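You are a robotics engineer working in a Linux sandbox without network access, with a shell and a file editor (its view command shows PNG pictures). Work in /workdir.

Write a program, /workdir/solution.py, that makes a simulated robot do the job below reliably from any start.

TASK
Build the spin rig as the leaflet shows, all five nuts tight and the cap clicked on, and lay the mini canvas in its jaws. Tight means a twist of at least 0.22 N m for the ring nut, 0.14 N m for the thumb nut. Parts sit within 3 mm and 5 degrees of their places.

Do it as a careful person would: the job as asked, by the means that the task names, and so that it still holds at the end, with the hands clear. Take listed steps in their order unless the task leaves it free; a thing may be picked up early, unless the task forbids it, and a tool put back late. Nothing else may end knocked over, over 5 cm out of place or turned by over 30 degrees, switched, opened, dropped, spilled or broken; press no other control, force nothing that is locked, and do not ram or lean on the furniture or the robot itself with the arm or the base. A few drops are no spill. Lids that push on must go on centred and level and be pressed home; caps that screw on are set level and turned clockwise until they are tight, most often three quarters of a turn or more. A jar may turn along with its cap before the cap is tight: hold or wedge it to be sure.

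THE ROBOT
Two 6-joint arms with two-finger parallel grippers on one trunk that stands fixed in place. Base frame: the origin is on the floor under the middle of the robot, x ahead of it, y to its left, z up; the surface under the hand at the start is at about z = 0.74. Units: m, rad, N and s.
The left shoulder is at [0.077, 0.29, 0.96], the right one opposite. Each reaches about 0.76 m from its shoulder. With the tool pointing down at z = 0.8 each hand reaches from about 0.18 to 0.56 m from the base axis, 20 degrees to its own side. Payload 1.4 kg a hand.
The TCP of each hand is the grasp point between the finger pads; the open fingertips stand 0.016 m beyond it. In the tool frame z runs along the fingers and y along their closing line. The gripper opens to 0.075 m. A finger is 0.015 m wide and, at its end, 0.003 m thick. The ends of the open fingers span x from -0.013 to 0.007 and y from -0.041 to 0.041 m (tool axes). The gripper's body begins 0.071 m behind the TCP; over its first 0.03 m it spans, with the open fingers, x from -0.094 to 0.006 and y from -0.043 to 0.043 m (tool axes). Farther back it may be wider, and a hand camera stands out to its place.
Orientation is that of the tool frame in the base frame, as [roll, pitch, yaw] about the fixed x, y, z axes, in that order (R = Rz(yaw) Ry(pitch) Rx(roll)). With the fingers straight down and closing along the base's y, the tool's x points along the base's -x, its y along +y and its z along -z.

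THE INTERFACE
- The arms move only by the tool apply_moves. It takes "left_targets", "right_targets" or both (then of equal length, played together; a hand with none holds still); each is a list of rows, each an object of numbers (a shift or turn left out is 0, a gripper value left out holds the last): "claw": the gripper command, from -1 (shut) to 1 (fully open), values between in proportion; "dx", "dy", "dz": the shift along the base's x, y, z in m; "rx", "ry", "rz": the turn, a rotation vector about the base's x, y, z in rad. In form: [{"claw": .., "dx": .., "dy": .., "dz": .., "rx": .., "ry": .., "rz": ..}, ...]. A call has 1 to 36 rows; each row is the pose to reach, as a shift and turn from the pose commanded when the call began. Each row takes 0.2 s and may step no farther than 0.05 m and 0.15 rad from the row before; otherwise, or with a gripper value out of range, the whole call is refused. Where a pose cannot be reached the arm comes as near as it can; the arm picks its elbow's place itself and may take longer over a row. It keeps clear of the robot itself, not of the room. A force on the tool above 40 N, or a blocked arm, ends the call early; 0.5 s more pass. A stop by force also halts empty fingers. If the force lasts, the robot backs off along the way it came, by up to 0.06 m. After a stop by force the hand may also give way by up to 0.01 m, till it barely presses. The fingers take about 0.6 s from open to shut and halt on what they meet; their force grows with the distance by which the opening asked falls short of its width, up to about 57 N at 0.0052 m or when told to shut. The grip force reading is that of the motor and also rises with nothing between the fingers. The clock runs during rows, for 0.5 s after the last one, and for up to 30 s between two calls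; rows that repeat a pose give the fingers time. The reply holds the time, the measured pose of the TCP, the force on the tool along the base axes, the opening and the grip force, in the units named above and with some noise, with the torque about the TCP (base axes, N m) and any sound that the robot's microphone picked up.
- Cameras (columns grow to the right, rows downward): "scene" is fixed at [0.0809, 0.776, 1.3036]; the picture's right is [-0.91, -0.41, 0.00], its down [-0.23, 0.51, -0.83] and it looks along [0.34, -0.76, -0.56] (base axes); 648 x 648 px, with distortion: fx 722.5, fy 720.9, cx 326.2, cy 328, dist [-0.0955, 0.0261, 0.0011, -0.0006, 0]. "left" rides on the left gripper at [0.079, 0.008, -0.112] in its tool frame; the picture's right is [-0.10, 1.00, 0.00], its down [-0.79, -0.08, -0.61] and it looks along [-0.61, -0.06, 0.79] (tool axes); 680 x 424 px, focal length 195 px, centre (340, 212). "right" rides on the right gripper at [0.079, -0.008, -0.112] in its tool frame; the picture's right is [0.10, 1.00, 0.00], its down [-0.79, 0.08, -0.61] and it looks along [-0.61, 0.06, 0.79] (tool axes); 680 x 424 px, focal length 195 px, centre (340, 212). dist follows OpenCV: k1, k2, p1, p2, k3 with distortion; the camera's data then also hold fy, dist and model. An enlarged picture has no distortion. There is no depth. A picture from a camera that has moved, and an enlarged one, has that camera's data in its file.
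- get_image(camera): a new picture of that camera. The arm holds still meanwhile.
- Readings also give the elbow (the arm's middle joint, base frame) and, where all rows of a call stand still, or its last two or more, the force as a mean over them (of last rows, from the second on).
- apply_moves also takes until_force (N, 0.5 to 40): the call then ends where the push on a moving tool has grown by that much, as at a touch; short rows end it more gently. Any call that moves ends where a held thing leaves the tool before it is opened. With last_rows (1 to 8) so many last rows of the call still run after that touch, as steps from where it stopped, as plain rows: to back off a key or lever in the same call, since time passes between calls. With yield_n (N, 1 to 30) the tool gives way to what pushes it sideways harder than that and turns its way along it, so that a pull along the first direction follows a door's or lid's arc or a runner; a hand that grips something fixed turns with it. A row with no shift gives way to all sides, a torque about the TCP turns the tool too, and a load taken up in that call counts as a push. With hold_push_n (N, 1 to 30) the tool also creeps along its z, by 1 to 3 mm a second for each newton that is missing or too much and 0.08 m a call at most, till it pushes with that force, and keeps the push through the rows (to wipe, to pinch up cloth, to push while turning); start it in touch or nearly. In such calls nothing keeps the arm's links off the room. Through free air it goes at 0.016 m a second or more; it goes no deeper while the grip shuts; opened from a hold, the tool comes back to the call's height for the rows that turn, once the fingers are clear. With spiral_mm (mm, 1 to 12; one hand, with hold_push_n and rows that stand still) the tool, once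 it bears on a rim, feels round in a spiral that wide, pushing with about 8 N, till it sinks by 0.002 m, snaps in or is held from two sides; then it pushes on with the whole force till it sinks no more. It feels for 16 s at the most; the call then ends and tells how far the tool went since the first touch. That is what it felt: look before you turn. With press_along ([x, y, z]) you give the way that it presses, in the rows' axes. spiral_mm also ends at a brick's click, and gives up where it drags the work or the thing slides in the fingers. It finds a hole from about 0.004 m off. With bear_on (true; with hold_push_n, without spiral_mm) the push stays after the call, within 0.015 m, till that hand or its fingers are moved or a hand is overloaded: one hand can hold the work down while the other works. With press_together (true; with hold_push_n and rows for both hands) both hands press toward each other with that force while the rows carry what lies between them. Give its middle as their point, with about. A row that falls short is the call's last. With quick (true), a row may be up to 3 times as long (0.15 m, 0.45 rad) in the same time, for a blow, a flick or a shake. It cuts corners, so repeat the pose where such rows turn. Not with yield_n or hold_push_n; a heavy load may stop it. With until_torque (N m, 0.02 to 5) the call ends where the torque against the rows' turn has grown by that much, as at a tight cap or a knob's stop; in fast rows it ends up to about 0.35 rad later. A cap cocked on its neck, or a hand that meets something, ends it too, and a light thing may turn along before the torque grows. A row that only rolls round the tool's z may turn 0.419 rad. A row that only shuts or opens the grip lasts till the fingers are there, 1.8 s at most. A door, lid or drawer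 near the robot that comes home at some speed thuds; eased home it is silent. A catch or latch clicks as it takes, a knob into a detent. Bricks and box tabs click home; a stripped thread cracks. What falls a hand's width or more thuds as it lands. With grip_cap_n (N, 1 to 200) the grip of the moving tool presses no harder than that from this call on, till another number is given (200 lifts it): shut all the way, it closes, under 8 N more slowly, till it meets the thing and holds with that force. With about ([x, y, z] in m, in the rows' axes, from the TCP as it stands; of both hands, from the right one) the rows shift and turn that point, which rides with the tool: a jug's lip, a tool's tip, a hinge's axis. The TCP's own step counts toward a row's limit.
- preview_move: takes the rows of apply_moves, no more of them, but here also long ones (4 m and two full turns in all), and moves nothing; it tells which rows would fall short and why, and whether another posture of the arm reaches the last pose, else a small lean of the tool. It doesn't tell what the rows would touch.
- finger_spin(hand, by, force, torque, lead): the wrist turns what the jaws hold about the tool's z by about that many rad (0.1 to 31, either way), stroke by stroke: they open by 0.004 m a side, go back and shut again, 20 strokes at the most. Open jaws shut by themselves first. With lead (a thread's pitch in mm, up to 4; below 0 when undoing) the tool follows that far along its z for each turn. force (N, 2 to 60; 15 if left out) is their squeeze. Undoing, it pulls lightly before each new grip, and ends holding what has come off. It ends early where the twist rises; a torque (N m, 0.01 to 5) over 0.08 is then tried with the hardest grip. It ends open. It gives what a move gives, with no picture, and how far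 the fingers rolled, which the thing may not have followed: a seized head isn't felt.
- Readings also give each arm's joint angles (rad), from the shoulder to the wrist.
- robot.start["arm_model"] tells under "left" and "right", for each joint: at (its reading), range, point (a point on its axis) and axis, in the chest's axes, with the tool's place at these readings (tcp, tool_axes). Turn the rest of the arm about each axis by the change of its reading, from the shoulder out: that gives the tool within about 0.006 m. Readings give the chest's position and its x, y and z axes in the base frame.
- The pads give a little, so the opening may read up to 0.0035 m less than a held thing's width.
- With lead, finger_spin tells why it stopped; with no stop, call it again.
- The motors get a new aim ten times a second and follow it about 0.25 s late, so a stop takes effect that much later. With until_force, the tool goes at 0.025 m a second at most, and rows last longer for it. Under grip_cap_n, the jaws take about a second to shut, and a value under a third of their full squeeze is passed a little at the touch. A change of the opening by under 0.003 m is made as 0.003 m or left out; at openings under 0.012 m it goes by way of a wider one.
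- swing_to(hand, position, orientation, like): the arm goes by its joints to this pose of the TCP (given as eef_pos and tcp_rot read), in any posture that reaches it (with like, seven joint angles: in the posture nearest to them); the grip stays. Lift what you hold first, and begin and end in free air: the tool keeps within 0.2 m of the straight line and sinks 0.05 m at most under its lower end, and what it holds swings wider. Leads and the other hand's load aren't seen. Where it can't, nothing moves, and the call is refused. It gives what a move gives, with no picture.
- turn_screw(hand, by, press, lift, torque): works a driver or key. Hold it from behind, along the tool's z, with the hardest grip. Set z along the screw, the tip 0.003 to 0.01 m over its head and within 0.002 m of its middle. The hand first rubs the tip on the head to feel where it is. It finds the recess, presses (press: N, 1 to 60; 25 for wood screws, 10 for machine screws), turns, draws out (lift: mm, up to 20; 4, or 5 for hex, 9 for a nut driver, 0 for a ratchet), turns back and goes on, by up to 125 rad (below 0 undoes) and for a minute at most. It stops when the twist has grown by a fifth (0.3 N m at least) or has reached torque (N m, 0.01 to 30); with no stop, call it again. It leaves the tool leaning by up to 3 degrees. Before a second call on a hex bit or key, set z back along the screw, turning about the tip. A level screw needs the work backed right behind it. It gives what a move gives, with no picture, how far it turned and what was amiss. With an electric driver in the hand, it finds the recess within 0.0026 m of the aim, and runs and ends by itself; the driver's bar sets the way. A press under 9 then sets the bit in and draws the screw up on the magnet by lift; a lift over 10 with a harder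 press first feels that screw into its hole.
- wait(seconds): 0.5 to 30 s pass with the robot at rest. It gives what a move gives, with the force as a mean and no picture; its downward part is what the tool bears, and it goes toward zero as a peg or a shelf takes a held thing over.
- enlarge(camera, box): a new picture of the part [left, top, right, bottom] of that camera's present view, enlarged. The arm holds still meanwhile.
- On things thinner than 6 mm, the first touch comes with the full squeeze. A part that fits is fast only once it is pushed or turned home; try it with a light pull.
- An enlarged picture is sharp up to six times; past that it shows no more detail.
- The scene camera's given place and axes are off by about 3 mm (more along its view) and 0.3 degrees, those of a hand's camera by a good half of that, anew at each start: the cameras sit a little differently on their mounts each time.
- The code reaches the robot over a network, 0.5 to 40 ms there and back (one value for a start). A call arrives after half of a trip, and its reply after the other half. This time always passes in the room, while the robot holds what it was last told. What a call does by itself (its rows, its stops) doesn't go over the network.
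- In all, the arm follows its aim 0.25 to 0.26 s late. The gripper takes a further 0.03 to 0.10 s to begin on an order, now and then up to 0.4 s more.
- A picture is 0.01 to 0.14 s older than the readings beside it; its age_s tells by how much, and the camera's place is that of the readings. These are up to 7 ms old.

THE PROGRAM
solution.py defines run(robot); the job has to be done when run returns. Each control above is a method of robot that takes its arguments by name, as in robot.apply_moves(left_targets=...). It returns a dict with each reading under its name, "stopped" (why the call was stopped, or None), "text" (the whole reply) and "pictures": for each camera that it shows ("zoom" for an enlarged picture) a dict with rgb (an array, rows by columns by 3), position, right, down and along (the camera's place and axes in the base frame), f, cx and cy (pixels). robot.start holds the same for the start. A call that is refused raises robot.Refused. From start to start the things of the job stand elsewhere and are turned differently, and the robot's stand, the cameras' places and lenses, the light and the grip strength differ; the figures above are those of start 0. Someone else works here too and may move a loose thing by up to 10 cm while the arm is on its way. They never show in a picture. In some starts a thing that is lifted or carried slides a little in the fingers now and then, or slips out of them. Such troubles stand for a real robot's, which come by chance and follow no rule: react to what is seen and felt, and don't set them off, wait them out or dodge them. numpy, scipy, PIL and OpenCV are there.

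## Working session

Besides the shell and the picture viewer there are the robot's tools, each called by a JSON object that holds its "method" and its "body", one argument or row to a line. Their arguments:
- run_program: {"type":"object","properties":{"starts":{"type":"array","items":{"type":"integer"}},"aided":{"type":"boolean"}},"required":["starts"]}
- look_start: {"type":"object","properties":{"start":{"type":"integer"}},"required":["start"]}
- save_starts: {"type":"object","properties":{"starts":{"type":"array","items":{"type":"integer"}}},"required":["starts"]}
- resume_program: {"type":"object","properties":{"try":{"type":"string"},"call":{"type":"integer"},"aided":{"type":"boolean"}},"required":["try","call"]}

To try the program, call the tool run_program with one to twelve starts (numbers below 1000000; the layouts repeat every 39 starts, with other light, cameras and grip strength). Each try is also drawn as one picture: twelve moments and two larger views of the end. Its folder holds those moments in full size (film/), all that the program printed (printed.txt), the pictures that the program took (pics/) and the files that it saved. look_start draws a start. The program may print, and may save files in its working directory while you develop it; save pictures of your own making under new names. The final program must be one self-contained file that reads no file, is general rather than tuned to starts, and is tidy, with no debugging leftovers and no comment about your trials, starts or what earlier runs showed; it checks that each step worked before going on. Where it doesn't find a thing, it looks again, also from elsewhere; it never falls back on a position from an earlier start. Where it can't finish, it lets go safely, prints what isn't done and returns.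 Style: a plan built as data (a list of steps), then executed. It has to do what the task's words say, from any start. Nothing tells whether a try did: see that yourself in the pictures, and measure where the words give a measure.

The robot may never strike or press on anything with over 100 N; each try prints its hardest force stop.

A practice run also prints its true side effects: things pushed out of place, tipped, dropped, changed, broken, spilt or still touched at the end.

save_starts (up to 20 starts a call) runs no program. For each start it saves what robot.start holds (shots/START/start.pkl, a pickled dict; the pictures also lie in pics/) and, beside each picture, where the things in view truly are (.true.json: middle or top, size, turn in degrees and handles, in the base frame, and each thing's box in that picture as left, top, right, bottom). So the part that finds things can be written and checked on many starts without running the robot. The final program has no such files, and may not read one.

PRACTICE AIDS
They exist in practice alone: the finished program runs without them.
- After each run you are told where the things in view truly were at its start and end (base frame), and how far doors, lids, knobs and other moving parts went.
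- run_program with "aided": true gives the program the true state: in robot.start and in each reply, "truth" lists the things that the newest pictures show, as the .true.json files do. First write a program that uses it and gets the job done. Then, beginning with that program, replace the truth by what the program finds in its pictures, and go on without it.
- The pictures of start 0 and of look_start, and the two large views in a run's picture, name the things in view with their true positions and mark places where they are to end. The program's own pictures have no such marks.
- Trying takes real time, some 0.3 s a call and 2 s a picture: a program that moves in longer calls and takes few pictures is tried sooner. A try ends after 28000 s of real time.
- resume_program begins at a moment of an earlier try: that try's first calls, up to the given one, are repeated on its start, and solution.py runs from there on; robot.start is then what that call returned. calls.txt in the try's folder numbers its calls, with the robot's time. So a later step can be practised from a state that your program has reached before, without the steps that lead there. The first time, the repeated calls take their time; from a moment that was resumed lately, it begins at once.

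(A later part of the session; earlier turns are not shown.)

```bash
cd /workdir; cat src/q_screw.py src/m_handle.py
```

```text
# ---------------------------------------------------------------- tightening nuts

AMPLE_TWIST = 0.13
RUNNING_GRIP = 25
SPIN_GRASPS = {RING_NUT: pinches(36, 3, force=45, pitches=(0, 12, 24), pitch_cost=4),
               THUMB_NUT: pinches(19.6, 4.2, force=55, pitches=(0, 12), pitch_cost=8)}
HOLDS = [grasp for sign in (-1, 1) for grasp in pinches(30, 0, sign * 116, (90 + 90 * sign,), 30, pitches=(64, 58, 52, 45, 35))
         + pinches(6, 13, sign * 113, range(0, 360, 20), 30, 1.0, (64, 55, 45))]
SPINNING_HAND = Shape().drum(45, 0, 45).drum(80, 45, 71).drum(112, 71, 160).drum(85, 160, 260)
Window = namedtuple('Window', 'cost arm grasp angle')
Window.__doc__ = 'A grasp from which a hand can roll clockwise by angle.'


def height_over_seat(nut, step):
    return nut.local[2, 3] - step.seats[0].frames[0, 2, 3]


def best_window(world, arm, nut):
    """The best stroke that an arm can make on a nut."""
    grasps, turns = SPIN_GRASPS[nut.kind], np.array([upright(0, 0, 0, -i * NOTCH) for i in range(24)])
    costs = rate_grasps(arm, nut.frame() @ turns, grasps, obstacles(world, arm, [nut]), 0.0) + [[grasp.cost] for grasp in grasps]
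    counts = np.arange(15)
    worst = np.maximum.accumulate(costs[:, (np.arange(24)[:, None] + counts) % 24], axis=2)
    totals = np.where(counts > 2, worst + 24 / np.maximum(counts, 1), np.inf)
    index, first, count = np.unravel_index(totals.argmin(), totals.shape)
    return Window(totals.min(), arm, grasps[index]._replace(tool=turns[first] @ grasps[index].tool), count * NOTCH)


def best_hold(world, arm):
    """The best way for an arm to hold the end of a bar, if it can out of the way of a hand at the middle, and that bar."""
    bars = [world.one(kind) for kind in BARS]
    frames, solids = np.array([bar.frame() for bar in bars]), obstacles(world, arm)
    spinning = [(SPINNING_HAND, world.one(RING_NUT).frame(), 0.006)]
    costs = np.minimum(rate_grasps(arm, frames, HOLDS, solids + spinning, 0.0), rate_grasps(arm, frames, HOLDS, solids, 0.0) + 3)
    costs += [[grasp.cost] for grasp in HOLDS]
    grasp, bar = np.unravel_index(costs.argmin(), costs.shape)
    return Choice(costs.min(), arm, HOLDS[grasp]), bars[bar]


def ready_to_spin(world, nut):
    """Turns the rotor to where a hand works well on the nut, with the other hand holding a bar if the nut is the middle one."""
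    def cost(arm, angle):
        with world.one(HUB).turned(angle):
            holding = best_hold(world, arm.partner)[0].cost if nut.kind is RING_NUT else 0
            return best_window(world, arm, nut).cost + holding + turning_cost(angle)
    turns = [angle for angle in free_turns(world) if nut.kind is not RING_NUT or abs(angle) < 0.8]
    least, angle, side = min((cost(arm, angle), angle, side) for angle in turns for side, arm in enumerate(world.arms))
    LOG('spin', side, least, angle / DEG)
    if least == np.inf:
        raise NoRoom('the %s cannot be turned where it is' % nut.kind.name)
    if angle:
        turn_rotor(world, angle)
    arm = world.arms[side]
    if nut.kind is RING_NUT:
        choice, bar = best_hold(world, arm.partner)
        if choice.cost == np.inf:
            raise NoRoom('the rotor cannot be held')
        stand_before(world, choice.arm, bar, choice.grasp)
        grip(world, choice.arm, bar, choice.grasp)
    window = best_window(world, arm, nut)
    if window.cost == np.inf:
        raise NoRoom('there is no room to turn the %s' % nut.kind.name)
    return window


def run_down(arm, nut, angle, step, **options):
    """Turns a gripped nut clockwise and follows it down, bearing on it till its thread has caught. Tells whether nothing stopped it."""
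    return roll(arm, nut.frame(), -angle, np.r_[-step.pitch * angle / (2 * np.pi) * UP, 0, 0, 0], free=False,
                bend=arm.bend_for(-1.0 * (nut.screwed < 4) * UP, nut.middle()), **options)


def wring(arm, nut, angle, step):
    """Turns a gripped nut till it resists, and then on in small steps. Tells whether the wrist felt it to be tight."""
    axis, start = nut.frame(), arm.frame()
    friction = arm.friction.terms[5, 2] * STIFFNESS[5]
    ran = run_down(arm, nut, angle, step, rest=1, until_torque=0.1)
    done, held, twists = 2 - wrap(yaw_of(arm.frame() @ inverse(start)) + 2), inverse(axis) @ arm.frame(), [0, 0]
    LOG('  stroke %.0f of %.0f' % (done / DEG, angle / DEG), 'Tz %.2f %.2f' % (arm.torque[2], friction), 'h %.1f' % (1000 * height_over_seat(nut, step)), 'total %.0f' % ((nut.screwed + done) / DEG))
    for more in np.arange(2 * DEG, 0 if ran else min(angle - done, 40 * DEG), 2 * DEG):
        checked(arm, arm.follow(arm.joints_for(axis @ upright(0, 0, 0, -more) @ held)[None], rest=1, free=False))
        twists.append(arm.torque[2] - friction)
        if min(twists[-2:]) > step.twist + AMPLE_TWIST:
            break
    LOG('    twist', np.round(twists, 2).tolist()) if not ran else None
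    return sorted(twists)[-2] > step.twist + (AMPLE_TWIST if len(twists) < 18 else AMPLE_TWIST / 2)


def stroke(arm, nut, angle, step):
    """Grips a nut, turns it and lets go: briskly while it is well above its seat, else feeling for it to come tight."""
    brisk = nut.screwed + angle < step.thread - 0.9 and not nut.balked
    shut_on(arm, nut, RUNNING_GRIP if brisk else arm.grasp.force)
    if brisk:
        nut.balked = not run_down(arm, nut, angle, step, rest=0, quick=True)
        LOG('  brisk %.0f' % (angle / DEG), 'Tz %.2f' % arm.torque[2], 'h %.1f' % (1000 * height_over_seat(nut, step)), arm.force, 'w %.1f' % (1000 * arm.opening))
    else:
        nut.tight = wring(arm, nut, angle, step)
    arm.open_to(arm.grasp.width + 2 * FINGER_GAP)
    nut.screwed += angle
    nut.local = raised(nut.local, -np.clip(height_over_seat(nut, step), 0, step.pitch * angle / (2 * np.pi)))
    nut.doubt(doubts(0, 0.25, 0, 0))


def roll_back(world, window, nut):
    """Rolls the open hand back to where its stroke begins, and centres it on the nut."""
    arm, tool = window.arm, window.grasp.tool

    def behind():
        return wrap(yaw_of(nut.frame() @ tool @ inverse(arm.frame())) - 2) + 2

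    def centred(angle):
        return nut.frame() @ upright(0, 0, 0, -angle) @ tool
    if length(gap(centred(behind()), arm.frame())[:2]) > 0.004:
        inspect(world, arm, nut)
    axis = pose(carry(arm.frame(), inverse(tool)[:3, 3]), arm.frame()[:3, :3] @ centred(behind())[:3, :3].T @ nut.frame()[:3, :3])
    checked(arm, roll(arm, axis, behind(), gap(nut.frame(), axis), quick=True))
    short = behind()
    close_in(world, arm, nut, lambda: centred(short), 0.0016)
    return window.angle - short


def tighten(world, step, nut):
    """Runs a nut down its thread, stroke by stroke, till it is tight."""
    window = ready_to_spin(world, nut)
    arm, angle, most = window.arm, window.angle, max(nut.screwed, step.thread) + 4 * np.pi
    stand_before(world, arm, nut, window.grasp)
    if nut.screwed < 2 * np.pi:
        check_seat(world, arm, nut, step.catches[0] - height_over_seat(nut, step))
    else:
        inspect(world, arm, nut)
    reach_round(world, arm, nut, window.grasp)
    while not nut.tight:
        if angle < 2 * NOTCH or nut.screwed > most:
            raise Trouble('the %s does not come down' % nut.kind.name)
        stroke(arm, nut, angle, step)
        if not nut.tight:
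            angle = roll_back(world, window, nut)
    for hand in (arm, arm.partner):
        if hand.grasp:
            let_go(hand)
    world.settle_rotor()
    inspect(world, arm, nut)
    LOG('TIGHT', nut.screwed / 2 / np.pi, 1000 * height_over_seat(nut, step))
    if height_over_seat(nut, step) > 0.002:
        nut.tight = False
        raise Trouble('the %s stuck above its seat' % nut.kind.name)
# ---------------------------------------------------------------- taking and setting down

PIVOTS = np.array([0, 20, -20, 40, -40, 60, -60, 80, -80]) * DEG
SLIDING = np.array([2 * MM, 0.3 * MM, 2.5 * MM, 1.5 * DEG, 9 * DEG, 1.5 * DEG])


def spot_of(thing, margin=0.012):
    return thing.middle(), thing.shape.ball[1] + margin


def neighbours(world, thing):
    """What a thing rests on, and may be fitted together with it."""
    return [world.one(BOARD)] if thing.kind.on_rib(thing.frame()) and world.one(BOARD).known else []


def scan_rotor(world, arm):
    """Tries all turns of the rotor that look different on a picture, and takes the one that meets clearly the most edges."""
    hub = world.one(HUB)
    parts = [part for part in world.rotor() if part.kind in BARS] or [hub]
    radius = parts[0].shape.ball[1]
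    view, back = close_up(arm, hub.middle(), radius + 0.03), inverse(arm.camera.frame())
    view = view.level(int(np.log2(max(view.focal * radius / length(carry(back, hub.middle())) / 60, 1))))
    blockers = [item for item in world.blockers(arm, world.rotor()) if item[0].ball[1] > 0.021]
    angles, merits = np.arange(-90 / len(parts), 90 / len(parts)) * DEG, []
    for angle in angles:
        with hub.turned(angle):
            edges = [visible_edges(Term(view, part.shape, back @ part.frame(), blockers), 2.0) for part in parts]
        merits.append(sum(np.sum(view.edginess(pixels[None], normals) - 0.2) for _, pixels, normals in edges if len(pixels)))
    LOG('scan', angles[np.argmax(merits)] / DEG, np.max(merits) - np.median(merits))
    if np.max(merits) > np.median(merits) + 12:
        hub.local = hub.local @ upright(0, 0, 0, angles[np.argmax(merits)])


def watch_rig(world, arm, spot, also=(), rocking=0.35):
    """Fits the rig, and what else is named, to a close-up of a (point, radius) spot.

    Returns the picture and those of the things named that did not fit well.
    """
    for effort, (yaw, tilt, enough) in enumerate(((1.5, rocking, 0.6), (9, 1.5, 0.6), (3, 1.0, 0.55), (1.5, 1.0, 0.45))):
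        if effort:
            world.belief.fade(arm.slot[WOBBLE], 1, 0.008)
        if effort == 2 and world.rotor():
            world.settle_rotor()
            scan_rotor(world, arm)
        world.loosen_rotor(yaw, tilt)
        view = close_up(arm, *spot)
        shown = in_sight(world, arm, view, [thing for thing in world.things if thing.fitted and thing not in also], 6)
        if not shown and not also:
            return view, []
        sighting = world.sight(arm, [view], list(also) + shown)
        telling = [thing for thing in shown if thing.kind in BARS + (JAW,)] or shown
        weights = [sighting.count[thing] * (0.3 if thing.kind is JAW else 1) for thing in telling]
        support = np.average([sighting.support[thing] for thing in telling] + [1], weights=weights + [1])
        if support > enough:
            doubtful = world.doubtful(sighting, also)
            world.believe(sighting, but=doubtful)
            return view, doubtful
        LOG('  RIG?', effort, support)
    base = world.one(BASE)
    if not find_again(world, arm, base):
        base.found(base.frame())
    raise Trouble('the rig was not where it had been')


def servo(arm, target, observe, point, tolerance):
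    """Looks and moves till the tool is on the pose that target gives, as judged at a point in the tool's axes. Tells whether it is."""
    for allowed in tolerance * np.array([1, 1, 1.3, 1.7, 2.2, 3]):
        observe()
        miss = carry(target(), point) - carry(arm.frame(), point)
        tilt = length(gap(target(), arm.frame())[3:])
        LOG('  servo', miss * 1000, 'tilt %.1f' % (tilt / DEG))
        if length(miss[:2]) < allowed and abs(miss[2]) < 1.3 * allowed and tilt < 1.5 * DEG * allowed / tolerance:
            return True
        if length(miss) > 0.02 or tilt > 15 * DEG:
            break
        glide(arm, target(), 0.008)
    return False


def inspect(world, arm, thing):
    """Has a close look at a thing, and finds it again if it is not where it was."""
    if thing.fitted:
        watch_rig(world, arm, (carry(arm.frame(), (0, 0, 0.02)), 0.08))
        return
    view, frames = close_up(arm, *spot_of(thing, 0.02)), [thing.frame()]
    sighting = world.sight(arm, [view], [thing] + neighbours(world, thing))
    if not world.doubtful(sighting, [thing]):
        world.believe(sighting)
        return
    if thing.kind.on_rib(thing.frame()):
        frames += [upright(*thing.middle()[:2], TABLE_Z, yaw) @ thing.kind.usual[yaw > 0] @ upright(0, 0, 0, yaw_of(frames[0]) - yaw)
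                   for yaw in range(7)]
    support = world.refit(arm, view, thing, frames, thing.kind.doubts_at(thing.frame(), 4))
    if support < 0.65 and thing.kind in APT_TO_LEAN:
        support = world.refit(arm, view, thing, [raised(thing.frame(), 0.003)] * 3, ASKEW)
    if support < SEEN:
        find_again(world, arm, thing)
        raise Trouble('the %s was not where it had been' % thing.kind.name)


def refit_held(world, arm, view):
    """Finds how the held thing has slid or pivoted in the fingers."""
    pad = arm.frame() @ pose((0, 0, PAD_POINT))
    frames = [pad @ pose(rotation=turn((0, angle, 0))) @ inverse(pad) @ arm.held.frame() for angle in PIVOTS]
    if world.refit(arm, view, arm.held, frames, SLIDING) < 0.8 * SEEN:
        raise Trouble('the %s does not sit well in the fingers' % arm.held.kind.name)


def watch_held(world, arm):
    view = close_up(arm, *spot_of(arm.held))
    sighting = world.sight(arm, [view], [arm.held])
    if world.doubtful(sighting, [arm.held]):
        refit_held(world, arm, view)
    else:
        world.believe(sighting)


def stand_before(world, arm, thing, grasp):
    """Takes the hand, opened as far as a grasp needs, to before a thing."""
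    arm.open_to(grasp.width + 2 * FINGER_GAP)
    go_before(world, arm, backed(thing.frame() @ grasp.tool, STANDOFF))


def approach(world, thing, choice, onward):
    """Takes a hand to before the thing, and tells which grasp is best now that it has been seen from near."""
    for _ in range(3):
        arm, fallen = choice.arm, thing.has_fallen()
        LOG('approach', thing.kind.name, arm.side, 'cost %.2f' % choice.cost, choice.index)
        stand_before(world, arm, thing, choice.grasp)
        inspect(world, arm, thing)
        if thing.has_fallen() != fallen:
            raise Trouble('the %s does not lie as it did' % thing.kind.name)
        choice = best_pick(world, thing, onward, [arm]) or best_pick(world, thing, onward, world.arms)
        if choice is None:
            raise NoRoom('the %s cannot be taken as it lies' % thing.kind.name)
        if choice.arm is arm and length(gap(thing.frame() @ choice.grasp.tool, arm.frame())[3:]) < 0.6:
            break
    return choice


def close_in(world, arm, thing, target, tolerance):
    """Looks and moves till the open fingers stand round a thing."""
    if not servo(arm, target, lambda: inspect(world, arm, thing), (0, 0, PAD_POINT), tolerance):
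        raise Trouble('the fingers did not get round the %s' % thing.kind.name)


def reach_round(world, arm, thing, grasp):
    """Brings the open fingers round a thing."""
    def target(distance=0.0):
        return backed(thing.frame() @ grasp.tool, distance)
    arm.open_to(grasp.width + 2 * FINGER_GAP)
    travel(world, arm, arm.joints_for(target(STANDOFF)))
    glide(arm, target(0.022))
    close_in(world, arm, thing, lambda: target(0.022), 0.0025)
    glide(arm, target(), 0.008)
    close_in(world, arm, thing, target, 0.0014)
    arm.grasp = grasp


def shut_on(arm, thing, force):
    arm.shut(force)
    LOG('  shut %.1f of %.1f' % (arm.opening * 1000, arm.grasp.width * 1000))
    if arm.opening < 0.004 and not thing.fitted:
        thing.lose()
    if not -0.0045 < arm.opening - arm.grasp.width < 0.001 + 0.04 * arm.grasp.dip:
        raise Trouble('the %s is not between the fingers as it should be' % thing.kind.name)


def grip(world, arm, thing, grasp):
    reach_round(world, arm, thing, grasp)
    shut_on(arm, thing, grasp.force)


def take_in_hand(arm, thing):
    """Notes that the gripped thing now rides with the hand, squared and centred by the pads."""
    nominal = inverse(dipped(arm.grasp.tool, -arm.grasp.dip))
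    step = gap(inverse(arm.frame()) @ thing.frame(), nominal) * (1, 0, 1, 0, 1, 0)
    thing.put(arm, arm.frame() @ nudged(nominal, step), np.array([1 * MM, 0.3 * MM, 0.8 * MM, 2 * DEG, 2 * DEG, 1.5 * DEG]))
    arm.held, thing.fitted, thing.screwed, thing.tight = thing, False, 0.0, False


def pick(world, thing, choice, onward):
    """Takes a loose thing up, and tells how it was taken."""
    choice = approach(world, thing, choice, onward)
    arm = choice.arm
    grip(world, arm, thing, choice.grasp)
    take_in_hand(arm, thing)
    if thing.kind is CANVAS:
        glide(arm, raised(arm.frame(), 0.03 + 0.19 * choice.grasp.dip), 0.006)
    elif thing.frame()[2, 3] > TABLE_Z + 0.025:
        back_off(world, arm)
    else:
        draw_away(world, arm, STANDOFF)
    watch_held(world, arm)
    LOG('  in hand', gap(thing.local, inverse(arm.grasp.tool)) * ([1000] * 3 + [57.3] * 3))
    return choice


def as_held(arm):
    return arm.grasp._replace(tool=inverse(arm.held.local))
```

```bash
cd /workdir; cat src/p_fetch.py src/k_look.py
```

```text
# ---------------------------------------------------------------- getting a part into the right hand

STAGING_COST, DIP_COST = 1.5, 7.0
ROTOR_DISC = Shape().drum(130, 52, 106)
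Seat = namedtuple('Seat', 'carrier frames')
Seat.__doc__ = 'A place on the rig: the kind of part that carries it, and the poses that fill it, in the axes of that part.'
Errand = namedtuple('Errand', 'cost thing choice onward angle spots', defaults=[None, None, None, 0.0, None])
Errand.__doc__ = 'How to take a thing after turning the rotor by angle; spots are places to set it down on first, and their costs.'
NO_WAY = Errand(np.inf)


def open_seats(world, step):
    taken = [thing.frame()[:3, 3] for thing in world.all(step.kind) if thing.fitted]
    return [seat for seat in step.seats
            if all(length(carry(world.one(seat.carrier).frame(), seat.frames[0, :3, 3]) - place) > 0.009 for place in taken)]


def rate_seats(world, arm, thing, step, grasps):
    """For each grasp, open seat and pose on it, the cost of fitting the thing so."""
    goals = np.array([world.one(seat.carrier).frame() @ seat.frames for seat in open_seats(world, step)])
    return rate_places(world, arm, thing, grasps, raised(goals, step.rest), step.catches[0] + ABOVE_ENTRY)


def rate_fitting(world, thing, step, angle):
    """For each arm and grasp, the least cost of fitting the thing with the rotor turned so."""
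    with world.one(HUB).turned(angle):
        costs = {arm: rate_seats(world, arm, thing, step, GRASPS[thing.kind]).min(axis=(1, 2)) for arm in world.arms}
    if thing.kind is CANVAS:
        return {arm: np.tile((cost.reshape(len(DIPS), -1) + DIP_COST * DIPS[:, None]).min(axis=0), len(DIPS)) for arm, cost in costs.items()}
    return costs


def errand_for(world, thing, onward, angle=0.0, spots=None):
    with world.one(HUB).turned(angle):
        choice = best_pick(world, thing, onward, world.arms)
    return Errand(choice.cost + turning_cost(angle), thing, choice, onward, angle, spots) if choice else NO_WAY


def cheapest(errands, enough):
    """The first of the errands that costs no more than enough, else the cheapest."""
    best = NO_WAY
    for errand in errands:
        best = errand if errand.cost < best.cost else best
        if best.cost <= enough:
            break
    return best


def free_spots(world, thing, count):
    """Poses on the table with room round them, as near as may be to where both arms work well. The canvas goes back on its block."""
    if thing.kind is CANVAS:
        return np.array([[world.one(RISER).frame() @ upright(0, 0, 0, yaw) @ CANVAS.usual[0] for yaw in np.arange(24) * NOTCH]])
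    spots = np.array([(x, y, TABLE_Z + 0.004) for x in np.arange(0.23, 0.5, 0.015) for y in np.arange(-0.48, 0.49, 0.015)])
    radius = 0.04 if thing.kind.large else thing.shape.ball[1]
    clear = np.linalg.norm(spots[:, :2] - world.one(BASE).frame()[:2, 3], axis=1) - 0.13
    for other in world.things:
        if other.known and other is not thing and not other.fitted:
            level = spots + (other.frame()[2, 3] - TABLE_Z) * UP
            clear = np.minimum(clear, other.shape.distance(carry(inverse(other.frame()), level)))
    reaches = np.linalg.norm(spots[:, None, :2] - np.array(list(SHOULDERS.values()))[:, :2], axis=2)
    costs = reaches.max(axis=1) - 3 * np.minimum(clear - radius, 0.04) + 0.5 * np.abs(spots[:, 0] - 0.33)
    costs[clear < radius + 0.015] = np.inf
    chosen = []
    while len(chosen) < count and (costs.min() < np.inf or not chosen):
        chosen.append(spots[costs.argmin()])
        costs[np.linalg.norm(spots - chosen[-1], axis=1) < 0.07] = np.inf
    return np.array([[upright(x, y, TABLE_Z, yaw) for yaw in np.arange(12) * 2 * NOTCH] for x, y, _ in chosen])


def stagings(world, thing, onward, turns):
    """Errands that take a thing to a place from which it can go on, whichever way the rotor stands."""
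    grasps, spots = GRASPS[thing.kind], free_spots(world, thing, 8)
    with world.sparing(ROTOR_DISC, world.one(BASE).frame()):
        holding = {arm: rate_places(world, arm, thing, grasps, spots, STANDOFF) for arm in world.arms}
    own = np.array([grasp.cost for grasp in grasps])
    after = np.min([(holding[arm] + (onward[arm] + own)[:, None, None]).min(axis=0) for arm in world.arms], axis=0)
    if len(spins(thing.kind)) > 4:
        after[:] = after.min(axis=1, keepdims=True)
    totals = {arm: (holding[arm] + after).min(axis=(1, 2)) + STAGING_COST for arm in world.arms}
    return (errand_for(world, thing, totals, angle, (spots, after)) for angle in turns)


def leanings(kind, grasp):
    """How a grasp stands to the table when its thing does so upright, or leaning; it costs much where it may then topple."""
    skin, axis = kind.shape.skin(0.004), unit(grasp.tool[:3, 1] * (1, 1, 0))
    half = (skin @ np.cross(axis, UP)).max()
    safe = min(0.6 * np.arctan2(half, kind.shape.ball[0][2]), np.arcsin(min(0.012 / half, 1)))
    shares = (0, 0.5, -0.5, 1, -1) + (1.5, -1.5, 2.5, -2.5, 4, -4) * (kind in RIGHTING_GRASPS)
    for share, flip in itertools.product(shares, (0, np.pi) if kind in REVERSIBLE else (0,)):
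        rotation = turn((flip + share * safe) * axis)
        yield grasp._replace(tool=pose(-(skin @ rotation[2]).min() * UP, rotation) @ grasp.tool, cost=3 * abs(share))


def best_landing(world, arm, spots, extra):
    """The best pose in which to set the held thing down on one of the spots, which cost this much extra, and how high to let go."""
    thing, least, landing = arm.held, np.inf, None
    for grasp in [as_held(arm)] if thing.kind is CANVAS else leanings(thing.kind, as_held(arm)):
        if grasp.cost + np.min(extra) < least:
            costs = rate_places(world, arm, thing, [grasp], spots, STANDOFF)[0] + extra + grasp.cost
            if costs.min() < least:
                least, landing = costs.min(), (spots.reshape(-1, 4, 4)[costs.argmin()] @ grasp.tool @ thing.local, grasp.hover)
    if landing is None:
        raise NoRoom('there is no place to set the %s down' % thing.kind.name)
    LOG('set down', landing[0][:3, 3] * 1000, least, angle_between(landing[0][:3, 2], UP) / DEG)
    return landing


def set_down(world, arm, spots, extra=0.0):
    """Sets the held thing down in the best of these poses."""
    thing, (goal, hover) = arm.held, best_landing(world, arm, spots, extra)

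    def tool(height):
        return raised(goal, height) @ inverse(thing.local)
    go_before(world, arm, tool(0.04))
    watch_held(world, arm)
    if length(gap(tool(0.04), arm.frame())[3:]) > 12 * DEG:
        raise Trouble('the %s has turned in the fingers' % thing.kind.name)
    glide(arm, tool(hover + 0.008), 0.008)
    glide(arm, tool(hover - 0.003), 0.003, free=False)
    place = upright(*thing.middle()[:2], spots[0, 0, 2, 3], yaw_of(thing.frame()))
    let_go(arm)
    thing.found(place)
    inspect(world, arm, thing)


def carry_out(world, errand):
    return pick(world, errand.thing, errand.choice, errand.onward).arm


def loose_things(world, kind):
    """The things of a kind that lie about, as far as they are known."""
    loose = [thing for thing in world.all(kind) if not thing.fitted]
    if not any(thing.known for thing in loose):
        seek(world, loose[:1], PASSABLE)
    if not any(thing.known for thing in loose):
        raise Trouble('no %s was found' % kind.name)
    return [thing for thing in loose if thing.known]


def anyhow(world, thing):
    """What each grasp of a thing costs afterwards, when any will do."""
    return {arm: np.zeros(len(grasps_of(thing))) for arm in world.arms}


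def best_errand(world, step):
    """The best way to fetch a part for the step: straight, after a turn of the rotor, or by way of another place."""
    loose = loose_things(world, step.kind)
    things = [thing for thing in loose if not thing.has_fallen()]
    turns = free_turns(world) if world.one(HUB).fitted else [0.0]
    turns = [angle for angle in turns if abs(angle) < 3.5 * NOTCH or round(angle / NOTCH) % 2 == 0]
    if not things:
        spots = [free_spots(world, loose[0], 8)]
        return cheapest((errand_for(world, loose[0], anyhow(world, loose[0]), angle, spots) for angle in turns), BEARABLE_COST)
    fitting = lru_cache(None)(lambda angle: rate_fitting(world, things[0], step, angle))
    best = cheapest((cheapest([errand_for(world, thing, fitting(angle), angle) for thing in things], 0) for angle in turns), FAIR_COST)
    LOG('direct', best.cost, best.angle / DEG)
    if best.cost > BEARABLE_COST and step.kind is not CANVAS:
        onward = {arm: np.min([fitting(angle)[arm] + turning_cost(angle) for angle in turns], axis=0) for arm in world.arms}
        staged = (errand for thing in things for errand in stagings(world, thing, onward, turns[:7]))
        best = cheapest(itertools.chain([best], staged), BEARABLE_COST)
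        LOG('staged', best.cost, best.angle / DEG)
    return best


def fetch(world, step):
    """Takes a part for the step with a hand that can fit it, and tells that arm. Parts that stay out of reach are looked for anew."""
    for arm in world.arms:
        if arm.held:
            watch_held(world, arm)
            return arm
    for _ in range(6):
        errand = best_errand(world, step)
        if errand is NO_WAY:
            break
        if errand.angle:
            turn_rotor(world, errand.angle)
        elif errand.spots:
            set_down(world, carry_out(world, errand), *errand.spots)
        else:
            return carry_out(world, errand)
    if world.arms[0].caution < 0.3:
        for thing in loose_things(world, step.kind):
            thing.lose()
    raise NoRoom('the %s cannot be brought to its seat' % step.kind.name)


def best_mating(world, arm, step):
    """Chooses the seat for the held part."""
    seats, costs = open_seats(world, step), rate_seats(world, arm, arm.held, step, [as_held(arm)])[0]
    LOG('place cost', costs.min())
    if costs.min() == np.inf:
        raise NoRoom('the %s cannot be fitted as it is held' % step.kind.name)
    seat, way = np.unravel_index(costs.argmin(), costs.shape)
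    return Mating(world, arm, world.one(seats[seat].carrier), seats[seat].frames[way], step.catches)


def best_laying(world, arm, step):
    """Chooses how the held canvas comes down: as level as the arm can hold it, else with its far side first."""
    hub, grasp, options = world.one(HUB), as_held(arm), []
    ahead = unit(grasp.tool[:3, 2] * (1, 1, 0))
    for seat, dip in itertools.product(step.seats[0].frames, np.arange(0, 19, 2) * DEG):
        tilted = seat @ pose(0.075 * np.abs(ahead).max() * np.sin(dip) * UP, turn(dip * np.cross(UP, ahead)))
        cost = rate_places(world, arm, arm.held, [grasp], (hub.frame() @ tilted)[None], step.catches[0] + ABOVE_ENTRY)[0, 0]
        options.append((cost + 0.6 * DIP_COST * dip, seat, tilted))
    cost, seat, tilted = min(options, key=lambda option: option[0])
    LOG('lay cost', cost, angle_between(UP, tilted[:3, 2]) / DEG)
    if cost == np.inf:
        raise NoRoom('the canvas cannot be laid as it is held')
    return Mating(world, arm, hub, tilted, step.catches), seat
# ---------------------------------------------------------------- looking

# Where the left hand looks from: position, heading, tilt. The right hand's places are mirrored.
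VIEWPOINTS = (
    (((0.36, -0.03, 0.93), 0.8, 0), ((0.33, 0.16, 0.93), -1.7, 0), ((0.30, 0.12, 0.98), -0.5, 0),
     ((0.30, 0.30, 0.98), 0, 0), ((0.45, 0.28, 0.97), 0, 0.1), ((0.42, 0.42, 0.97), -0.9, 0.3)),
    (((0.56, 0.28, 1.0), 0, 0.5), ((0.52, 0.48, 0.97), 0.2, 0.3), ((0.33, 0.50, 0.96), 0.3, 0), ((0.50, 0.05, 1.0), -0.2, 0.2)))
PATCH = 0.17
PATCHES = [(x, y) for x in (0.65, 0.45, 0.27) for y in (0.42, 0.14, -0.14, -0.42)]
FINGER_BOX = [270, 160, 410, 247]
Outlook = namedtuple('Outlook', 'arm joints clarity')
Outlook.__doc__ = 'A posture of an arm, and how clearly its camera shows each of some spots from there.'


def box_round(arm, points):
    """The part of the camera's view that shows these points."""
    lens = arm.lens
    pixels = np.clip(lens.project(carry(inverse(arm.camera.frame()), points)), 0, (lens.width, lens.height))
    low, high = pixels.min(axis=0), pixels.max(axis=0)
    size = np.array([lens.width, lens.height]) * np.clip(((high - low) / (lens.width, lens.height)).max(), 1 / 3.4, 1)
    corner = np.clip((low + high - size) / 2, 0, (lens.width, lens.height) - size)
    return [int(value) for value in (*corner, *(corner + size))]


def close_up(arm, point, radius):
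    """An enlarged picture of a ball in the room."""
    return arm.picture(box_round(arm, point + radius * np.vstack([arm.camera.frame()[:3, :2].T, -arm.camera.frame()[:3, :2].T])))


def in_sight(world, arm, view, things, most):
    """Those of the things that this view should show well."""
    back, blockers = inverse(arm.camera.frame()), world.blockers(arm, things)
    counts = {}
    for thing in things:
        frame = back @ thing.frame()
        if thing.kind.large or frame[2, 3] > 0.05 and view.holds(view.project(carry(frame, thing.shape.ball[0])), 8):
            near = [item for item in blockers if may_cover(thing.shape, frame, *item[:2])]
            counts[thing] = len(visible_edges(Term(view, thing.shape, frame, near))[0])
    return [thing for thing in sorted(counts, key=lambda thing: -counts[thing])[:most] if counts[thing] >= 20]


def take_bearings(world, arm, view):
    """Learns from the things in a wide picture where the camera stands, and tells which of them are plainly not there."""
    things = in_sight(world, arm, view, [thing for thing in world.things if thing.known and thing.kind not in (STAND, RISER)
                                         and not thing.rides_on(arm)], 8)
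    if not things:
        return []
    sighting = world.sight(arm, [view], things, draws=1200)
    sure = len(world.believe(sighting, 0.6)) > len(things) / 2
    return [thing for thing in things if sure and sighting.support[thing] < 0.3 and sighting.count[thing] >= FEW_POINTS]


def shoot(world, arm, view):
    take_bearings(world, arm, view)
    return Shot(world, arm, view)


def find_camera(world, arm):
    """Learns how the camera sits on the hand from where it sees the open fingers."""
    world.believe(world.sight(arm, [arm.picture(FINGER_BOX)], list(arm.fingers.values()),
                              ((2, 6), (2, 3), (1, 3), (0, 3), (0, 2)), draws=0))


def find_base(world, arm, view):
    """Finds the base with an arm whose errors are not known yet."""
    base, shot, best = world.one(BASE), Shot(world, arm, view), (0.65, None)
    for guess in Sweep([shot], 0.008).guesses(BASE, np.eye(4), 3, True):
        base.put(None, guess.frame, doubts(20, 0.1, 0.05, 0))
        sighting = world.sight(arm, [shot.view], [base], draws=1500)
        if sighting.count[base] > 40 and sighting.support[base] > best[0]:
            best = sighting.support[base], guess.frame
    if best[1] is not None:
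        base.put(None, best[1], doubts(20, 0.1, 0.05, 0))
        base.known = bool(world.believe(world.sight(arm, [shot.view], [base], draws=1500)))


def look_round(world, arm):
    """The shots that an arm can take where it stands: one, or none while it has nothing to take its bearings from."""
    view = arm.picture()
    if not any(thing.known for thing in world.things):
        find_base(world, arm, view)
    return [shoot(world, arm, view)] if any(thing.known for thing in world.things) else []


def tour(world, viewpoints):
    """Shots of the table from these places, taken by one arm after the other."""
    shots = []
    for arm, sign in zip(world.arms, (1, -1)):
        for (x, y, z), heading, tilt in viewpoints:
            goal = arm.in_range(arm.joints_for(hand_pose((x, sign * y, z), sign * heading, tilt)))
            if room_on_way(world, arm, goal[None])[0] > 0.015:
                travel(world, arm, goal)
                shots += look_round(world, arm)
        park(world, arm)
    return shots


def review(world, shots):
    """The shots with their cameras placed anew by all that has been found since they were taken."""
    stances, reviewed = [arm.stance() for arm in world.arms], []
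    for shot in shots:
        shot.arm.take_stance(*shot.stance)
        reviewed.append(shoot(world, shot.arm, shot.view))
        shot.arm.take_stance(*stances[world.arms.index(shot.arm)])
    return reviewed


def all_known(things):
    return all(thing.known for thing in things)


def may_have_fallen(things):
    return all(thing.was_seen() for thing in things)


def survey(world, needed):
    """Looks over the whole table, from more and more places, till the needed things are found. Returns the shots."""
    shots, wanted = [], [thing for thing in world.things if thing.kind not in (BOARD, RISER)]
    for viewpoints in VIEWPOINTS:
        if all_known(needed):
            break
        shots += tour(world, viewpoints)
        if not world.one(STAND).known:
            census(world, shots, [thing for thing in wanted if thing.kind.large or thing.kind in (HUB, JAW, SLEEVE)], 0.85)
            shots = review(world, review(world, shots))
        census(world, shots, wanted, SURE, fallen=may_have_fallen(needed))
        find_supports(world, shots)
    return shots


def bare_spots(world, place):
    """Spots just above the table, round a place, where a small thing could lie."""
    steps = np.arange(-PATCH, PATCH, 0.015)
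    spots = np.array([(place[0] + x, place[1] + y, TABLE_Z + 0.006) for x in steps for y in steps if np.hypot(x, y) < PATCH])
    for thing in world.things:
        if thing.known and thing.kind is not BOARD:
            spots = spots[thing.shape.distance(carry(inverse(thing.frame()), spots + 0.017 * UP)) > 0.012]
    return spots[(spots[:, 0] > 0.15) & (np.linalg.norm(np.abs(spots[:, :2]) - SHOULDERS['left'][:2], axis=1) < 0.73)]


def outlooks(world, arm, spots):
    """Postures in free air, drawn at random, in which the arm's camera faces these spots from near."""
    middle = spots.mean(axis=0)
    joints = world.rng.uniform((-0.8, -0.4, 0, -1.35, -1.0, -1.85), (0.8, 1.7, 1, 1.35, 1.0, 1.85), (20000, 6))
    joints[:, 0] += np.arctan2(*(middle - SHOULDERS[arm.side])[1::-1])
    joints[:, 2] = 0.6 + 2 * joints[:, 2] ** 2
    cameras = arm.tool_at(joints) @ arm.camera.local
    rays = middle - cameras[:, :3, 3]
    far = np.linalg.norm(rays, axis=1)
    facing = np.flatnonzero((far < 0.34) & (rays[:, 2] < -0.11) & (np.sum(rays * cameras[:, :3, 2], axis=1) > 0.7 * far))[:250]
    hand = [(shape, inverse(arm.camera.frame()) @ frame, 0.003) for shape, frame in world.robot_solids(arm)[3:]]
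    solids = [(thing.shape, thing.frame()) for thing in world.things if thing.known and thing.shape.ball[1] > 0.03
              and length(thing.middle() - middle) < PATCH + thing.shape.ball[1] and thing.kind not in (BASE, BOARD)]
    for index in facing[room_on_way(world, arm, joints[facing]) > 0.02] if len(facing) else ():
        back = inverse(cameras[index])
        seen = carry(back, spots)
        steepness = (cameras[index, 2, 3] - TABLE_Z) / np.linalg.norm(seen, axis=1)
        shown = (seen[:, 2] > 0.08) & arm.lens.holds(arm.lens.project(seen), 15) & (steepness > 0.4)
        shown[shown] = unhidden(seen[shown], hand + [(shape, back @ frame, 0.004) for shape, frame in solids + [TRUNK[0][:2]]])
        yield Outlook(arm, joints[index], shown * np.sqrt(steepness))


def search_round(world, needed, place, looks):
    """Takes close-ups of the table round a place, each from where it shows most that was hidden, till the needed things are found."""
    shots, spots, reach = [], bare_spots(world, place), PATCH + 0.13
    if all_known(needed) or not len(spots):
        return shots
    options, unseen = [outlook for arm in world.arms for outlook in outlooks(world, arm, spots)], np.ones(len(spots))
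    while options and len(shots) < 2 * looks and not all_known(needed):
        arm, joints, clarity = max(options, key=lambda outlook: outlook.clarity @ unseen)
        LOG('peer', np.multiply(place, 1000), arm.side, len(options), np.sum(unseen == 1), np.sum(clarity[unseen == 1] > 0))
        go_before(world, arm, arm.tool_at(joints))
        news = spots[clarity * unseen > 0.3 * np.max(clarity * unseen) - 1e-9]
        shots += [Shot(world, arm, arm.picture(box)) for box in (None, box_round(arm, np.vstack([news - 0.02, news + 0.02])))]
        census(world, shots, needed, SURE, (np.subtract(place, reach), np.add(place, reach)), may_have_fallen(needed))
        unseen[clarity > 0] *= 0.02
    return shots


def seek(world, needed, least):
    """Looks for things where they were last, all over the table, round the canvas and patch by patch; in the end this merit will do."""
    def search_near(things):
        return [shot for thing in things if thing.was_seen() for shot in search_round(world, needed, thing.middle()[:2], 5)]
    shots = search_near([thing for thing in needed if not thing.known]) + survey(world, needed) + search_near(world.all(CANVAS))
    for place in PATCHES:
        shots += search_round(world, needed, place, 1)
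    census(world, shots, needed, least, fallen=True)
    find_supports(world, shots)


def find_near(world, arm, view, thing):
    """Looks for a thing round the place where it was, in a picture that the arm has just taken. Tells whether it is there."""
    place, reach = thing.middle()[:2], 0.13 + 2 * thing.shape.ball[1]
    thing.lose()
    census(world, [Shot(world, arm, view)], [thing], 0.88, (place - reach, place + reach), fallen=True)
    LOG('NEAR', thing.kind.name, thing.known, (thing.middle()[:2] - place) * 1000, thing.frame()[2, 2:])
    return thing.known


def notice_changes(world, arm):
    """Takes bearings, and follows those things in sight that have been moved."""
    view = arm.picture()
    for thing in take_bearings(world, arm, view):
        frame = thing.frame()
        if thing.parent is None and thing.kind in KIT and not find_near(world, arm, view, thing):
            thing.found(frame)


def go_before(world, arm, tool):
    """Takes the hand to this pose, with the other arm out of the way, and looks round."""
    if not arm.partner.grasp:
        park(world, arm.partner)
    travel(world, arm, arm.joints_for(tool))
    notice_changes(world, arm)


def find_again(world, arm, thing):
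    """Looks for a thing in what the arm sees now, else from elsewhere. Tells whether it was found."""
    if not find_near(world, arm, arm.picture(), thing):
        for hand in (arm, arm.partner):
            back_off(world, hand)
        seek(world, [thing], PASSABLE)
    return thing.known
```

```bash
cd /workdir; cat src/h_world.py; sed -n 1,98p src/g_parts.py
```

```text
# ---------------------------------------------------------------- the scene as it is known

ROUNDS = ((1, 4), (1, 3), (0, 3), (0, 2), (0, 2))
SEEN, WELL_SEEN = 0.5, 0.75
FEW_POINTS = 30
PLAY_ON_SEAT = {LOWER_BAR: doubts(0.15, 0.05, 0.05, 0.3), UPPER_BAR: doubts(0.15, 0.05, 0.05, 0.5), JAW: doubts(0.2, 0.1, 0.3, 1.1)}
Sighting = namedtuple('Sighting', 'terms slopes cov fit support count')


def shape_doubt(term):
    """How far a fit may be off because edges are blurred and the shape is not quite true, mostly along the line of sight."""
    along = np.r_[term.frame[:3, 3], 0, 0, 0] * (0.001 + 0.04 * MM / term.shape.ball[1])
    return np.diag(doubts(0.06, 0.06, 0.1, 0.1) ** 2) + np.outer(along, along)


class Thing(Body):
    def __init__(self, belief, kind):
        super().__init__(belief, kind.shape, None, np.eye(4), np.zeros(6))
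        self.kind, self.known, self.fitted = kind, False, kind is BASE
        self.seat, self.screwed, self.tight, self.balked = None, 0.0, False, False

    def found(self, frame):
        """Takes it to lie about there, on the table or on what it came on."""
        self.put(None, frame, self.kind.doubts_at(frame, 5))
        self.known = True

    def lose(self):
        """Keeps where it was last seen as the place to search from."""
        self.put(None, self.frame(), np.zeros(6))
        self.known, self.fitted = False, self.kind is BASE

    def mount(self, carrier, seat, sigma):
        """Takes it to be a part of the rig, with this pose on its carrier."""
        self.put(carrier, carrier.frame() @ seat, sigma)
        self.known, self.fitted, self.seat = True, True, seat

    def stir(self, sigma):
        """Allows for a fitted part having moved about its seat."""
        self.local = nudged(self.seat, 0.7 * gap(self.local, self.seat))
        self.belief.fade(self.slot, 0.7, sigma)

    def was_seen(self):
        return self.frame()[2, 3] > 0

    def has_fallen(self):
        return self.frame()[2, 2] < 0.5

    def rides_on(self, carrier):
        return self.parent is carrier or (isinstance(self.parent, Thing) and self.parent.rides_on(carrier))

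    @contextmanager
    def turned(self, angle):
        """For a while, supposes it turned about its own axis."""
        local, self.local = self.local, self.local @ upright(0, 0, 0, angle)
        yield
        self.local = local

    def middle(self):
        return carry(self.frame(), self.shape.ball[0])


class World:
    """Both arms and all things, and the means to check them against pictures."""

    def __init__(self, robot):
        self.robot, self.belief, self.rng = robot, Belief(), np.random.default_rng(0)
        self.arms = [Arm(robot, side, self.belief) for side in SHOULDERS]
        self.arms[0].partner, self.arms[1].partner = self.arms[::-1]
        self.things = [Thing(self.belief, kind) for kind in KIT + FURNITURE for _ in range(kind.count)]
        self.gauges = {kind.shape: Gauge(self.belief, kind.shape) for kind in KIT + FURNITURE}
        self.spared, self.base_slid = [], False

    @contextmanager
    def sparing(self, shape, frame):
        """For a while, supposes this room to be taken."""
        self.spared.append((shape, frame, 0.0))
        yield
        self.spared.pop()

    def all(self, kind):
        return [thing for thing in self.things if thing.kind is kind]

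    def one(self, kind):
        return self.all(kind)[0]

    def rotor(self):
        hub = self.one(HUB)
        return [thing for thing in self.things if thing.fitted and (thing is hub or thing.rides_on(hub))]

    def loosen_rotor(self, yaw, tilt):
        """Allows for the hub having turned and rocked by about so many degrees, and for the play of what is on it."""
        for part in self.rotor():
            if part.kind is HUB:
                part.seat = upright(0, 0, HUB_SEAT * MM, yaw_of(part.local))
                part.stir(doubts(0.1 + 0.2 * tilt, 0.05 + 0.2 * tilt, tilt, yaw))
            elif part.kind is JAW or part.kind in BARS and not self.one(RING_NUT).tight:
                part.stir(PLAY_ON_SEAT[part.kind])
            elif part.kind is UPPER_BAR:
                part.doubt(doubts(0.03, 0, 0.02, 0.15))

    def settle_rotor(self):
        """Takes the rotor to stand level on its bearing, as it does when no hand bears on it."""
        hub, base = self.one(HUB), self.one(BASE)
        if hub.fitted:
            hub.mount(base, upright(0, 0, HUB_SEAT * MM, yaw_of(hub.local)), doubts(0.4, 0.2, 0.5, 4))

    def robot_solids(self, arm):
        """The shapes of an arm but for its camera, with their poses."""
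        frames, tool = link_frames(arm.side, arm.joints()), arm.frame()
        solids = [(shape, frames[link]) for link, shape in ARM_LINKS.items()] + [(PALM, tool)]
        return solids + [(shapes[sign], finger.frame()) for sign, finger in arm.fingers.items()
                         for shapes in (FINGERS, FINGER_ROOTS)]

    def blockers(self, arm, but=()):
        """All that may hide something from this arm's camera, but for the bodies named."""
        other, back = arm.partner, inverse(arm.camera.frame())
        own = [body.shape for body in but if body.parent is arm]
        solids = [(shape, frame, 1.0 * MM) for shape, frame in self.robot_solids(arm)[2:] if shape not in own]
        solids += [(shape, frame, 6 * MM) for shape, frame in self.robot_solids(other) + [(CAMERA_STALK, other.frame()), (PLATFORM, np.eye(4))]]
        solids += [(thing.shape, thing.frame(), -0.2 * MM if thing.kind in (BOARD, RISER, BASE) else 0.3 * MM)
                   for thing in self.things if thing.known and thing not in but]
        return [(shape, back @ frame, margin) for shape, frame, margin in solids]

    def sight(self, arm, views, bodies, rounds=ROUNDS, draws=700):
        """Fits bodies to pictures that this arm has just taken, without yet believing the outcome."""
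        back, blockers = inverse(arm.camera.frame()), self.blockers(arm, bodies)
        terms, slopes = [], []
        for body in bodies:
            frame, slope = back @ body.frame(), self.belief.slopes(arm.camera, body)
            if body.shape in self.gauges:
                slope[:3, self.gauges[body.shape].slot] = frame[:3, 3:]
                frame[:3, 3] *= 1 + self.gauges[body.shape].share
            near = [item for item in blockers if may_cover(body.shape, frame, *item[:2])]
            terms += [Term(view, body.shape, frame, near) for view in views]
            slopes += [slope] * len(views)
        slopes = np.vstack(slopes)
        cov = slopes @ self.belief.cov @ slopes.T + block_diag(*[
            np.tile(shape_doubt(term), (len(views), len(views))) for term in terms[::len(views)]])
        fit = fit_edges(terms, cov, rounds, search_all(terms, cov, len(views), self.rng, draws) if draws else None)
        counts = fit.counts.reshape(len(bodies), -1).sum(axis=1)
        support = (fit.support * fit.counts).reshape(len(bodies), -1).sum(axis=1) / np.maximum(counts, 1)
        return Sighting(terms, slopes, cov, fit, dict(zip(bodies, support)), dict(zip(bodies, counts)))

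    def believe(self, sighting, least=SEEN, but=()):
        """Takes in the fits of those bodies that were well seen, and tells which these are."""
        seen = [body for body, support in sighting.support.items() if support > least and sighting.count[body] >= 12 and body not in but]
        sound = np.repeat([body in seen for body in sighting.support], len(sighting.terms) // len(sighting.support))
        self.belief.absorb(sighting.slopes, sighting.cov, block_diag(*sighting.fit.information * sound[:, None, None]),
                           (sighting.fit.pull * sound[:, None]).ravel())
        return seen

    def doubtful(self, sighting, things):
        """Those of the things that were in sight but did not fit well."""
        return [thing for thing in things if sighting.count[thing] >= FEW_POINTS and sighting.support[thing] < WELL_SEEN]

    def refit(self, arm, view, thing, frames, sigma):
        """Fits a thing as it is thought to lie, or afresh from one of some poses if that is clearly better. Tells how well it fits."""
        def trial():
            sighting = self.sight(arm, [view], [thing])
            return sighting.support[thing] * min(sighting.count[thing] / FEW_POINTS, 1), sighting, thing.local, self.belief.cov.copy()
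        trials = [trial()]
        for frame in itertools.takewhile(lambda _: trials[-1][0] < 0.9, frames):
            thing.put(thing.parent, frame, sigma)
            trials.append(trial())
        best, needed = max(trials, key=lambda trial: trial[0]), np.interp(trials[0][0], (0.3, 0.9), (0.58, 0.97))
        support, sighting, thing.local, self.belief.cov = best if best[0] > needed else trials[0]
        self.believe(sighting)
        LOG('  REFIT' if best[0] > needed else '  kept', thing.kind.name, np.round([trial[0] for trial in trials], 2).tolist(), gap(thing.local, trials[0][2]) * ([1000] * 3 + [57.3] * 3))
        return support
# ---------------------------------------------------------------- the kit

def ring_shape(outer, inner, height):
    return Shape().drum(outer, 0, height).circle(inner, height).circle(inner, 0)


def hub_shape():
    shape = Shape().drum(29, 0, 8).drum(10.6, 8, 38, rims='foot').drum(9, 38, 39.5, rims='top', sides=False).circle(7.2, 39.5)
    for x in (-23, 23):
        shape.drum(2.5, 8, 13.4, x)
    return shape


def bar_shape(notch_on_top):
    shape = Shape().box(-128, -15.4, -15, 15, 0, 10).box(15.4, 128, -15, 15, 0, 10)
    shape.box(-15.4, 15.4, -15, 15, *((0, 5) if notch_on_top else (5, 10))).circle(11.2, 5 if notch_on_top else 10)
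    for sign in (-1, 1):
        shape.drum(3, 10, 26, sign * 113, rims='foot').circle(2, 27, sign * 113)
        shape.drum(2.5, 10, 14, sign * 92)
        if notch_on_top:
            shape.circle(3.1, 10, sign * 23)
    return shape


def jaw_shape():
    shape = Shape().box(-31.5, -10, -11, 11, 0, 28).box(-10, 31.5, -11, 11, 0, 5.5)
    return shape.prism([(-17, 28), (-10, 28), (-10, 40), (-13.5, 40), (-17, 36)], -11, 11).circle(2.9, 5.5, -0.7).circle(3.55, 5.5, 20.2)


RIBS = np.array([-79.5, -26.5, 26.5, 79.5])


def board_shape():
    shape = Shape().box(-107.5, 107.5, -29, 29, 0, 4)
    for x in RIBS:
        shape.box(x - 3, x + 3, -23, 23, 4, 12)
    return shape


def stand_shape():
    shape = Shape().prism([(0, 0), (3, 0), (153, 259), (150, 260)], -210, 210).block(3, 170, -210, 210, 0, 3)
    return shape.hull([(x, y, z) for x, z in ((3, 0), (170, 0), (150, 255)) for y in (-170, 170)])


def lying(shape, roll=0.0, pitch=0.0, above=0.0):
    """The pose of a shape that is turned by these degrees and rests so many mm above the table, its middle over the origin."""
    rotation = turn((0, pitch * DEG, 0)) @ turn((roll * DEG, 0, 0))
    middle = rotation @ (0, 0, shape.ball[0][2])
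    return pose((-middle[0], -middle[1], above * MM - (shape.skin(0.004) @ rotation[2]).min()), rotation)


class Kind:
    """A sort of thing. period is the turn after which it looks the same, 0 if it is round; usual and fallen tell how it may lie."""

    def __init__(self, name, count, shape, colour, period=0.0, usual=((0, 0, 0),), fallen=()):
        self.name, self.count, self.shape, self.colour, self.period = name, count, shape, colour, period
        self.large = shape.ball[1] > 0.07
        self.usual, self.fallen = ([lying(shape, *way) for way in ways] for ways in (usual, fallen))
        self.on_plate = [lying(shape, roll, pitch, PLATE_TOP) for roll, pitch, _ in {FLAT, *fallen}]

    def on_rib(self, frame):
        return len(self.usual) > 1 and abs(carry(frame, self.shape.ball[0])[2] - TABLE_Z - 0.014) < 0.006

    def doubts_at(self, frame, sideways):
        """How well the pose of a thing is known that was found lying so."""
        if self.on_rib(frame):
            return doubts(sideways, 1.5, 6, 20)
        if abs(frame[2, 2]) < 0.9998:
            return doubts(sideways, 2 if frame[2, 2] > 0.5 else 0.5, 2, 10)
        return doubts(sideways, 0.15, 0.1, 3 if self.large else 7)


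HUB_SEAT, PLATE_TOP = 46, 10
ON_RIB = ((0, 0, 12), (0, 25, 4))
FLAT, ON_EDGE = (0, 0, 0), (90, 0, 0)
BASE = Kind('base', 1, Shape().drum(80, 0, 10).drum(18, 10, 29).circle(17, 30).drum(4, 30, 86)
            .drum(2.8, 86, 91, rims='top').circle(1.9, 92), 'dark')
WASHER = Kind('bearing washer', 2, ring_shape(16, 4.4, 5), 'grey', usual=ON_RIB, fallen=[FLAT])
CAGE = Kind('ball cage', 1, Shape().drum(16, 1, 5).circle(4.4, 5).circle(4.4, 1).drum(3, 0, 1, rims='none', sides=False), 'yellow', usual=ON_RIB, fallen=[FLAT])
BUSH = Kind('bush', 1, ring_shape(7, 4.15, 38), 'bronze', fallen=[ON_EDGE])
SLEEVE = Kind('splash sleeve', 1, ring_shape(23, 18.5, 34), 'grey', fallen=[ON_EDGE])
HUB = Kind('hub', 1, hub_shape(), 'dark', np.pi, fallen=[(121.5, 0, 0)])
LOWER_BAR = Kind('lower bar', 1, bar_shape(True), 'blue', np.pi)
UPPER_BAR = Kind('upper bar', 1, bar_shape(False), 'yellow', np.pi)
WIDE_WASHER = Kind('wide washer', 1, ring_shape(20, 11, 4), 'grey', usual=ON_RIB, fallen=[FLAT])
RING_NUT = Kind('ring nut', 1, ring_shape(17.5, 11.05, 12), 'red', fallen=[ON_EDGE])
CAP = Kind('cap', 1, Shape().drum(9, 0, 9).drum(4, 9, 11, rims='none', sides=False), 'dark', fallen=[ON_EDGE])
JAW = Kind('jaw', 4, jaw_shape(), 'grey', 2 * np.pi, fallen=[ON_EDGE, (-90, 0, 0), (0, -90, 0)])
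THUMB_NUT = Kind('thumb nut', 4, ring_shape(9.3, 3.25, 11), 'yellow', fallen=[ON_EDGE])
CANVAS = Kind('canvas', 1, Shape().box(-75, 75, -75, 75, 0, 16), 'white', np.pi / 2, usual=[(0, 0, 47)], fallen=[FLAT])
BOARD = Kind('washer board', 1, board_shape(), 'any', np.pi)
STAND = Kind('leaflet stand', 1, stand_shape(), 'grey', 2 * np.pi)
RISER = Kind('drying block', 1, Shape().drum(50, 0, 60), 'any')
KIT = (CANVAS, BASE, LOWER_BAR, UPPER_BAR, HUB, JAW, SLEEVE, RING_NUT, WIDE_WASHER, CAGE, WASHER, BUSH, THUMB_NUT, CAP)
BARS = (LOWER_BAR, UPPER_BAR)
APT_TO_LEAN = BARS + (JAW, HUB)
REVERSIBLE = (WASHER, CAGE, BUSH, SLEEVE, WIDE_WASHER, RING_NUT, THUMB_NUT)
FURNITURE = (STAND, BOARD, RISER)
```

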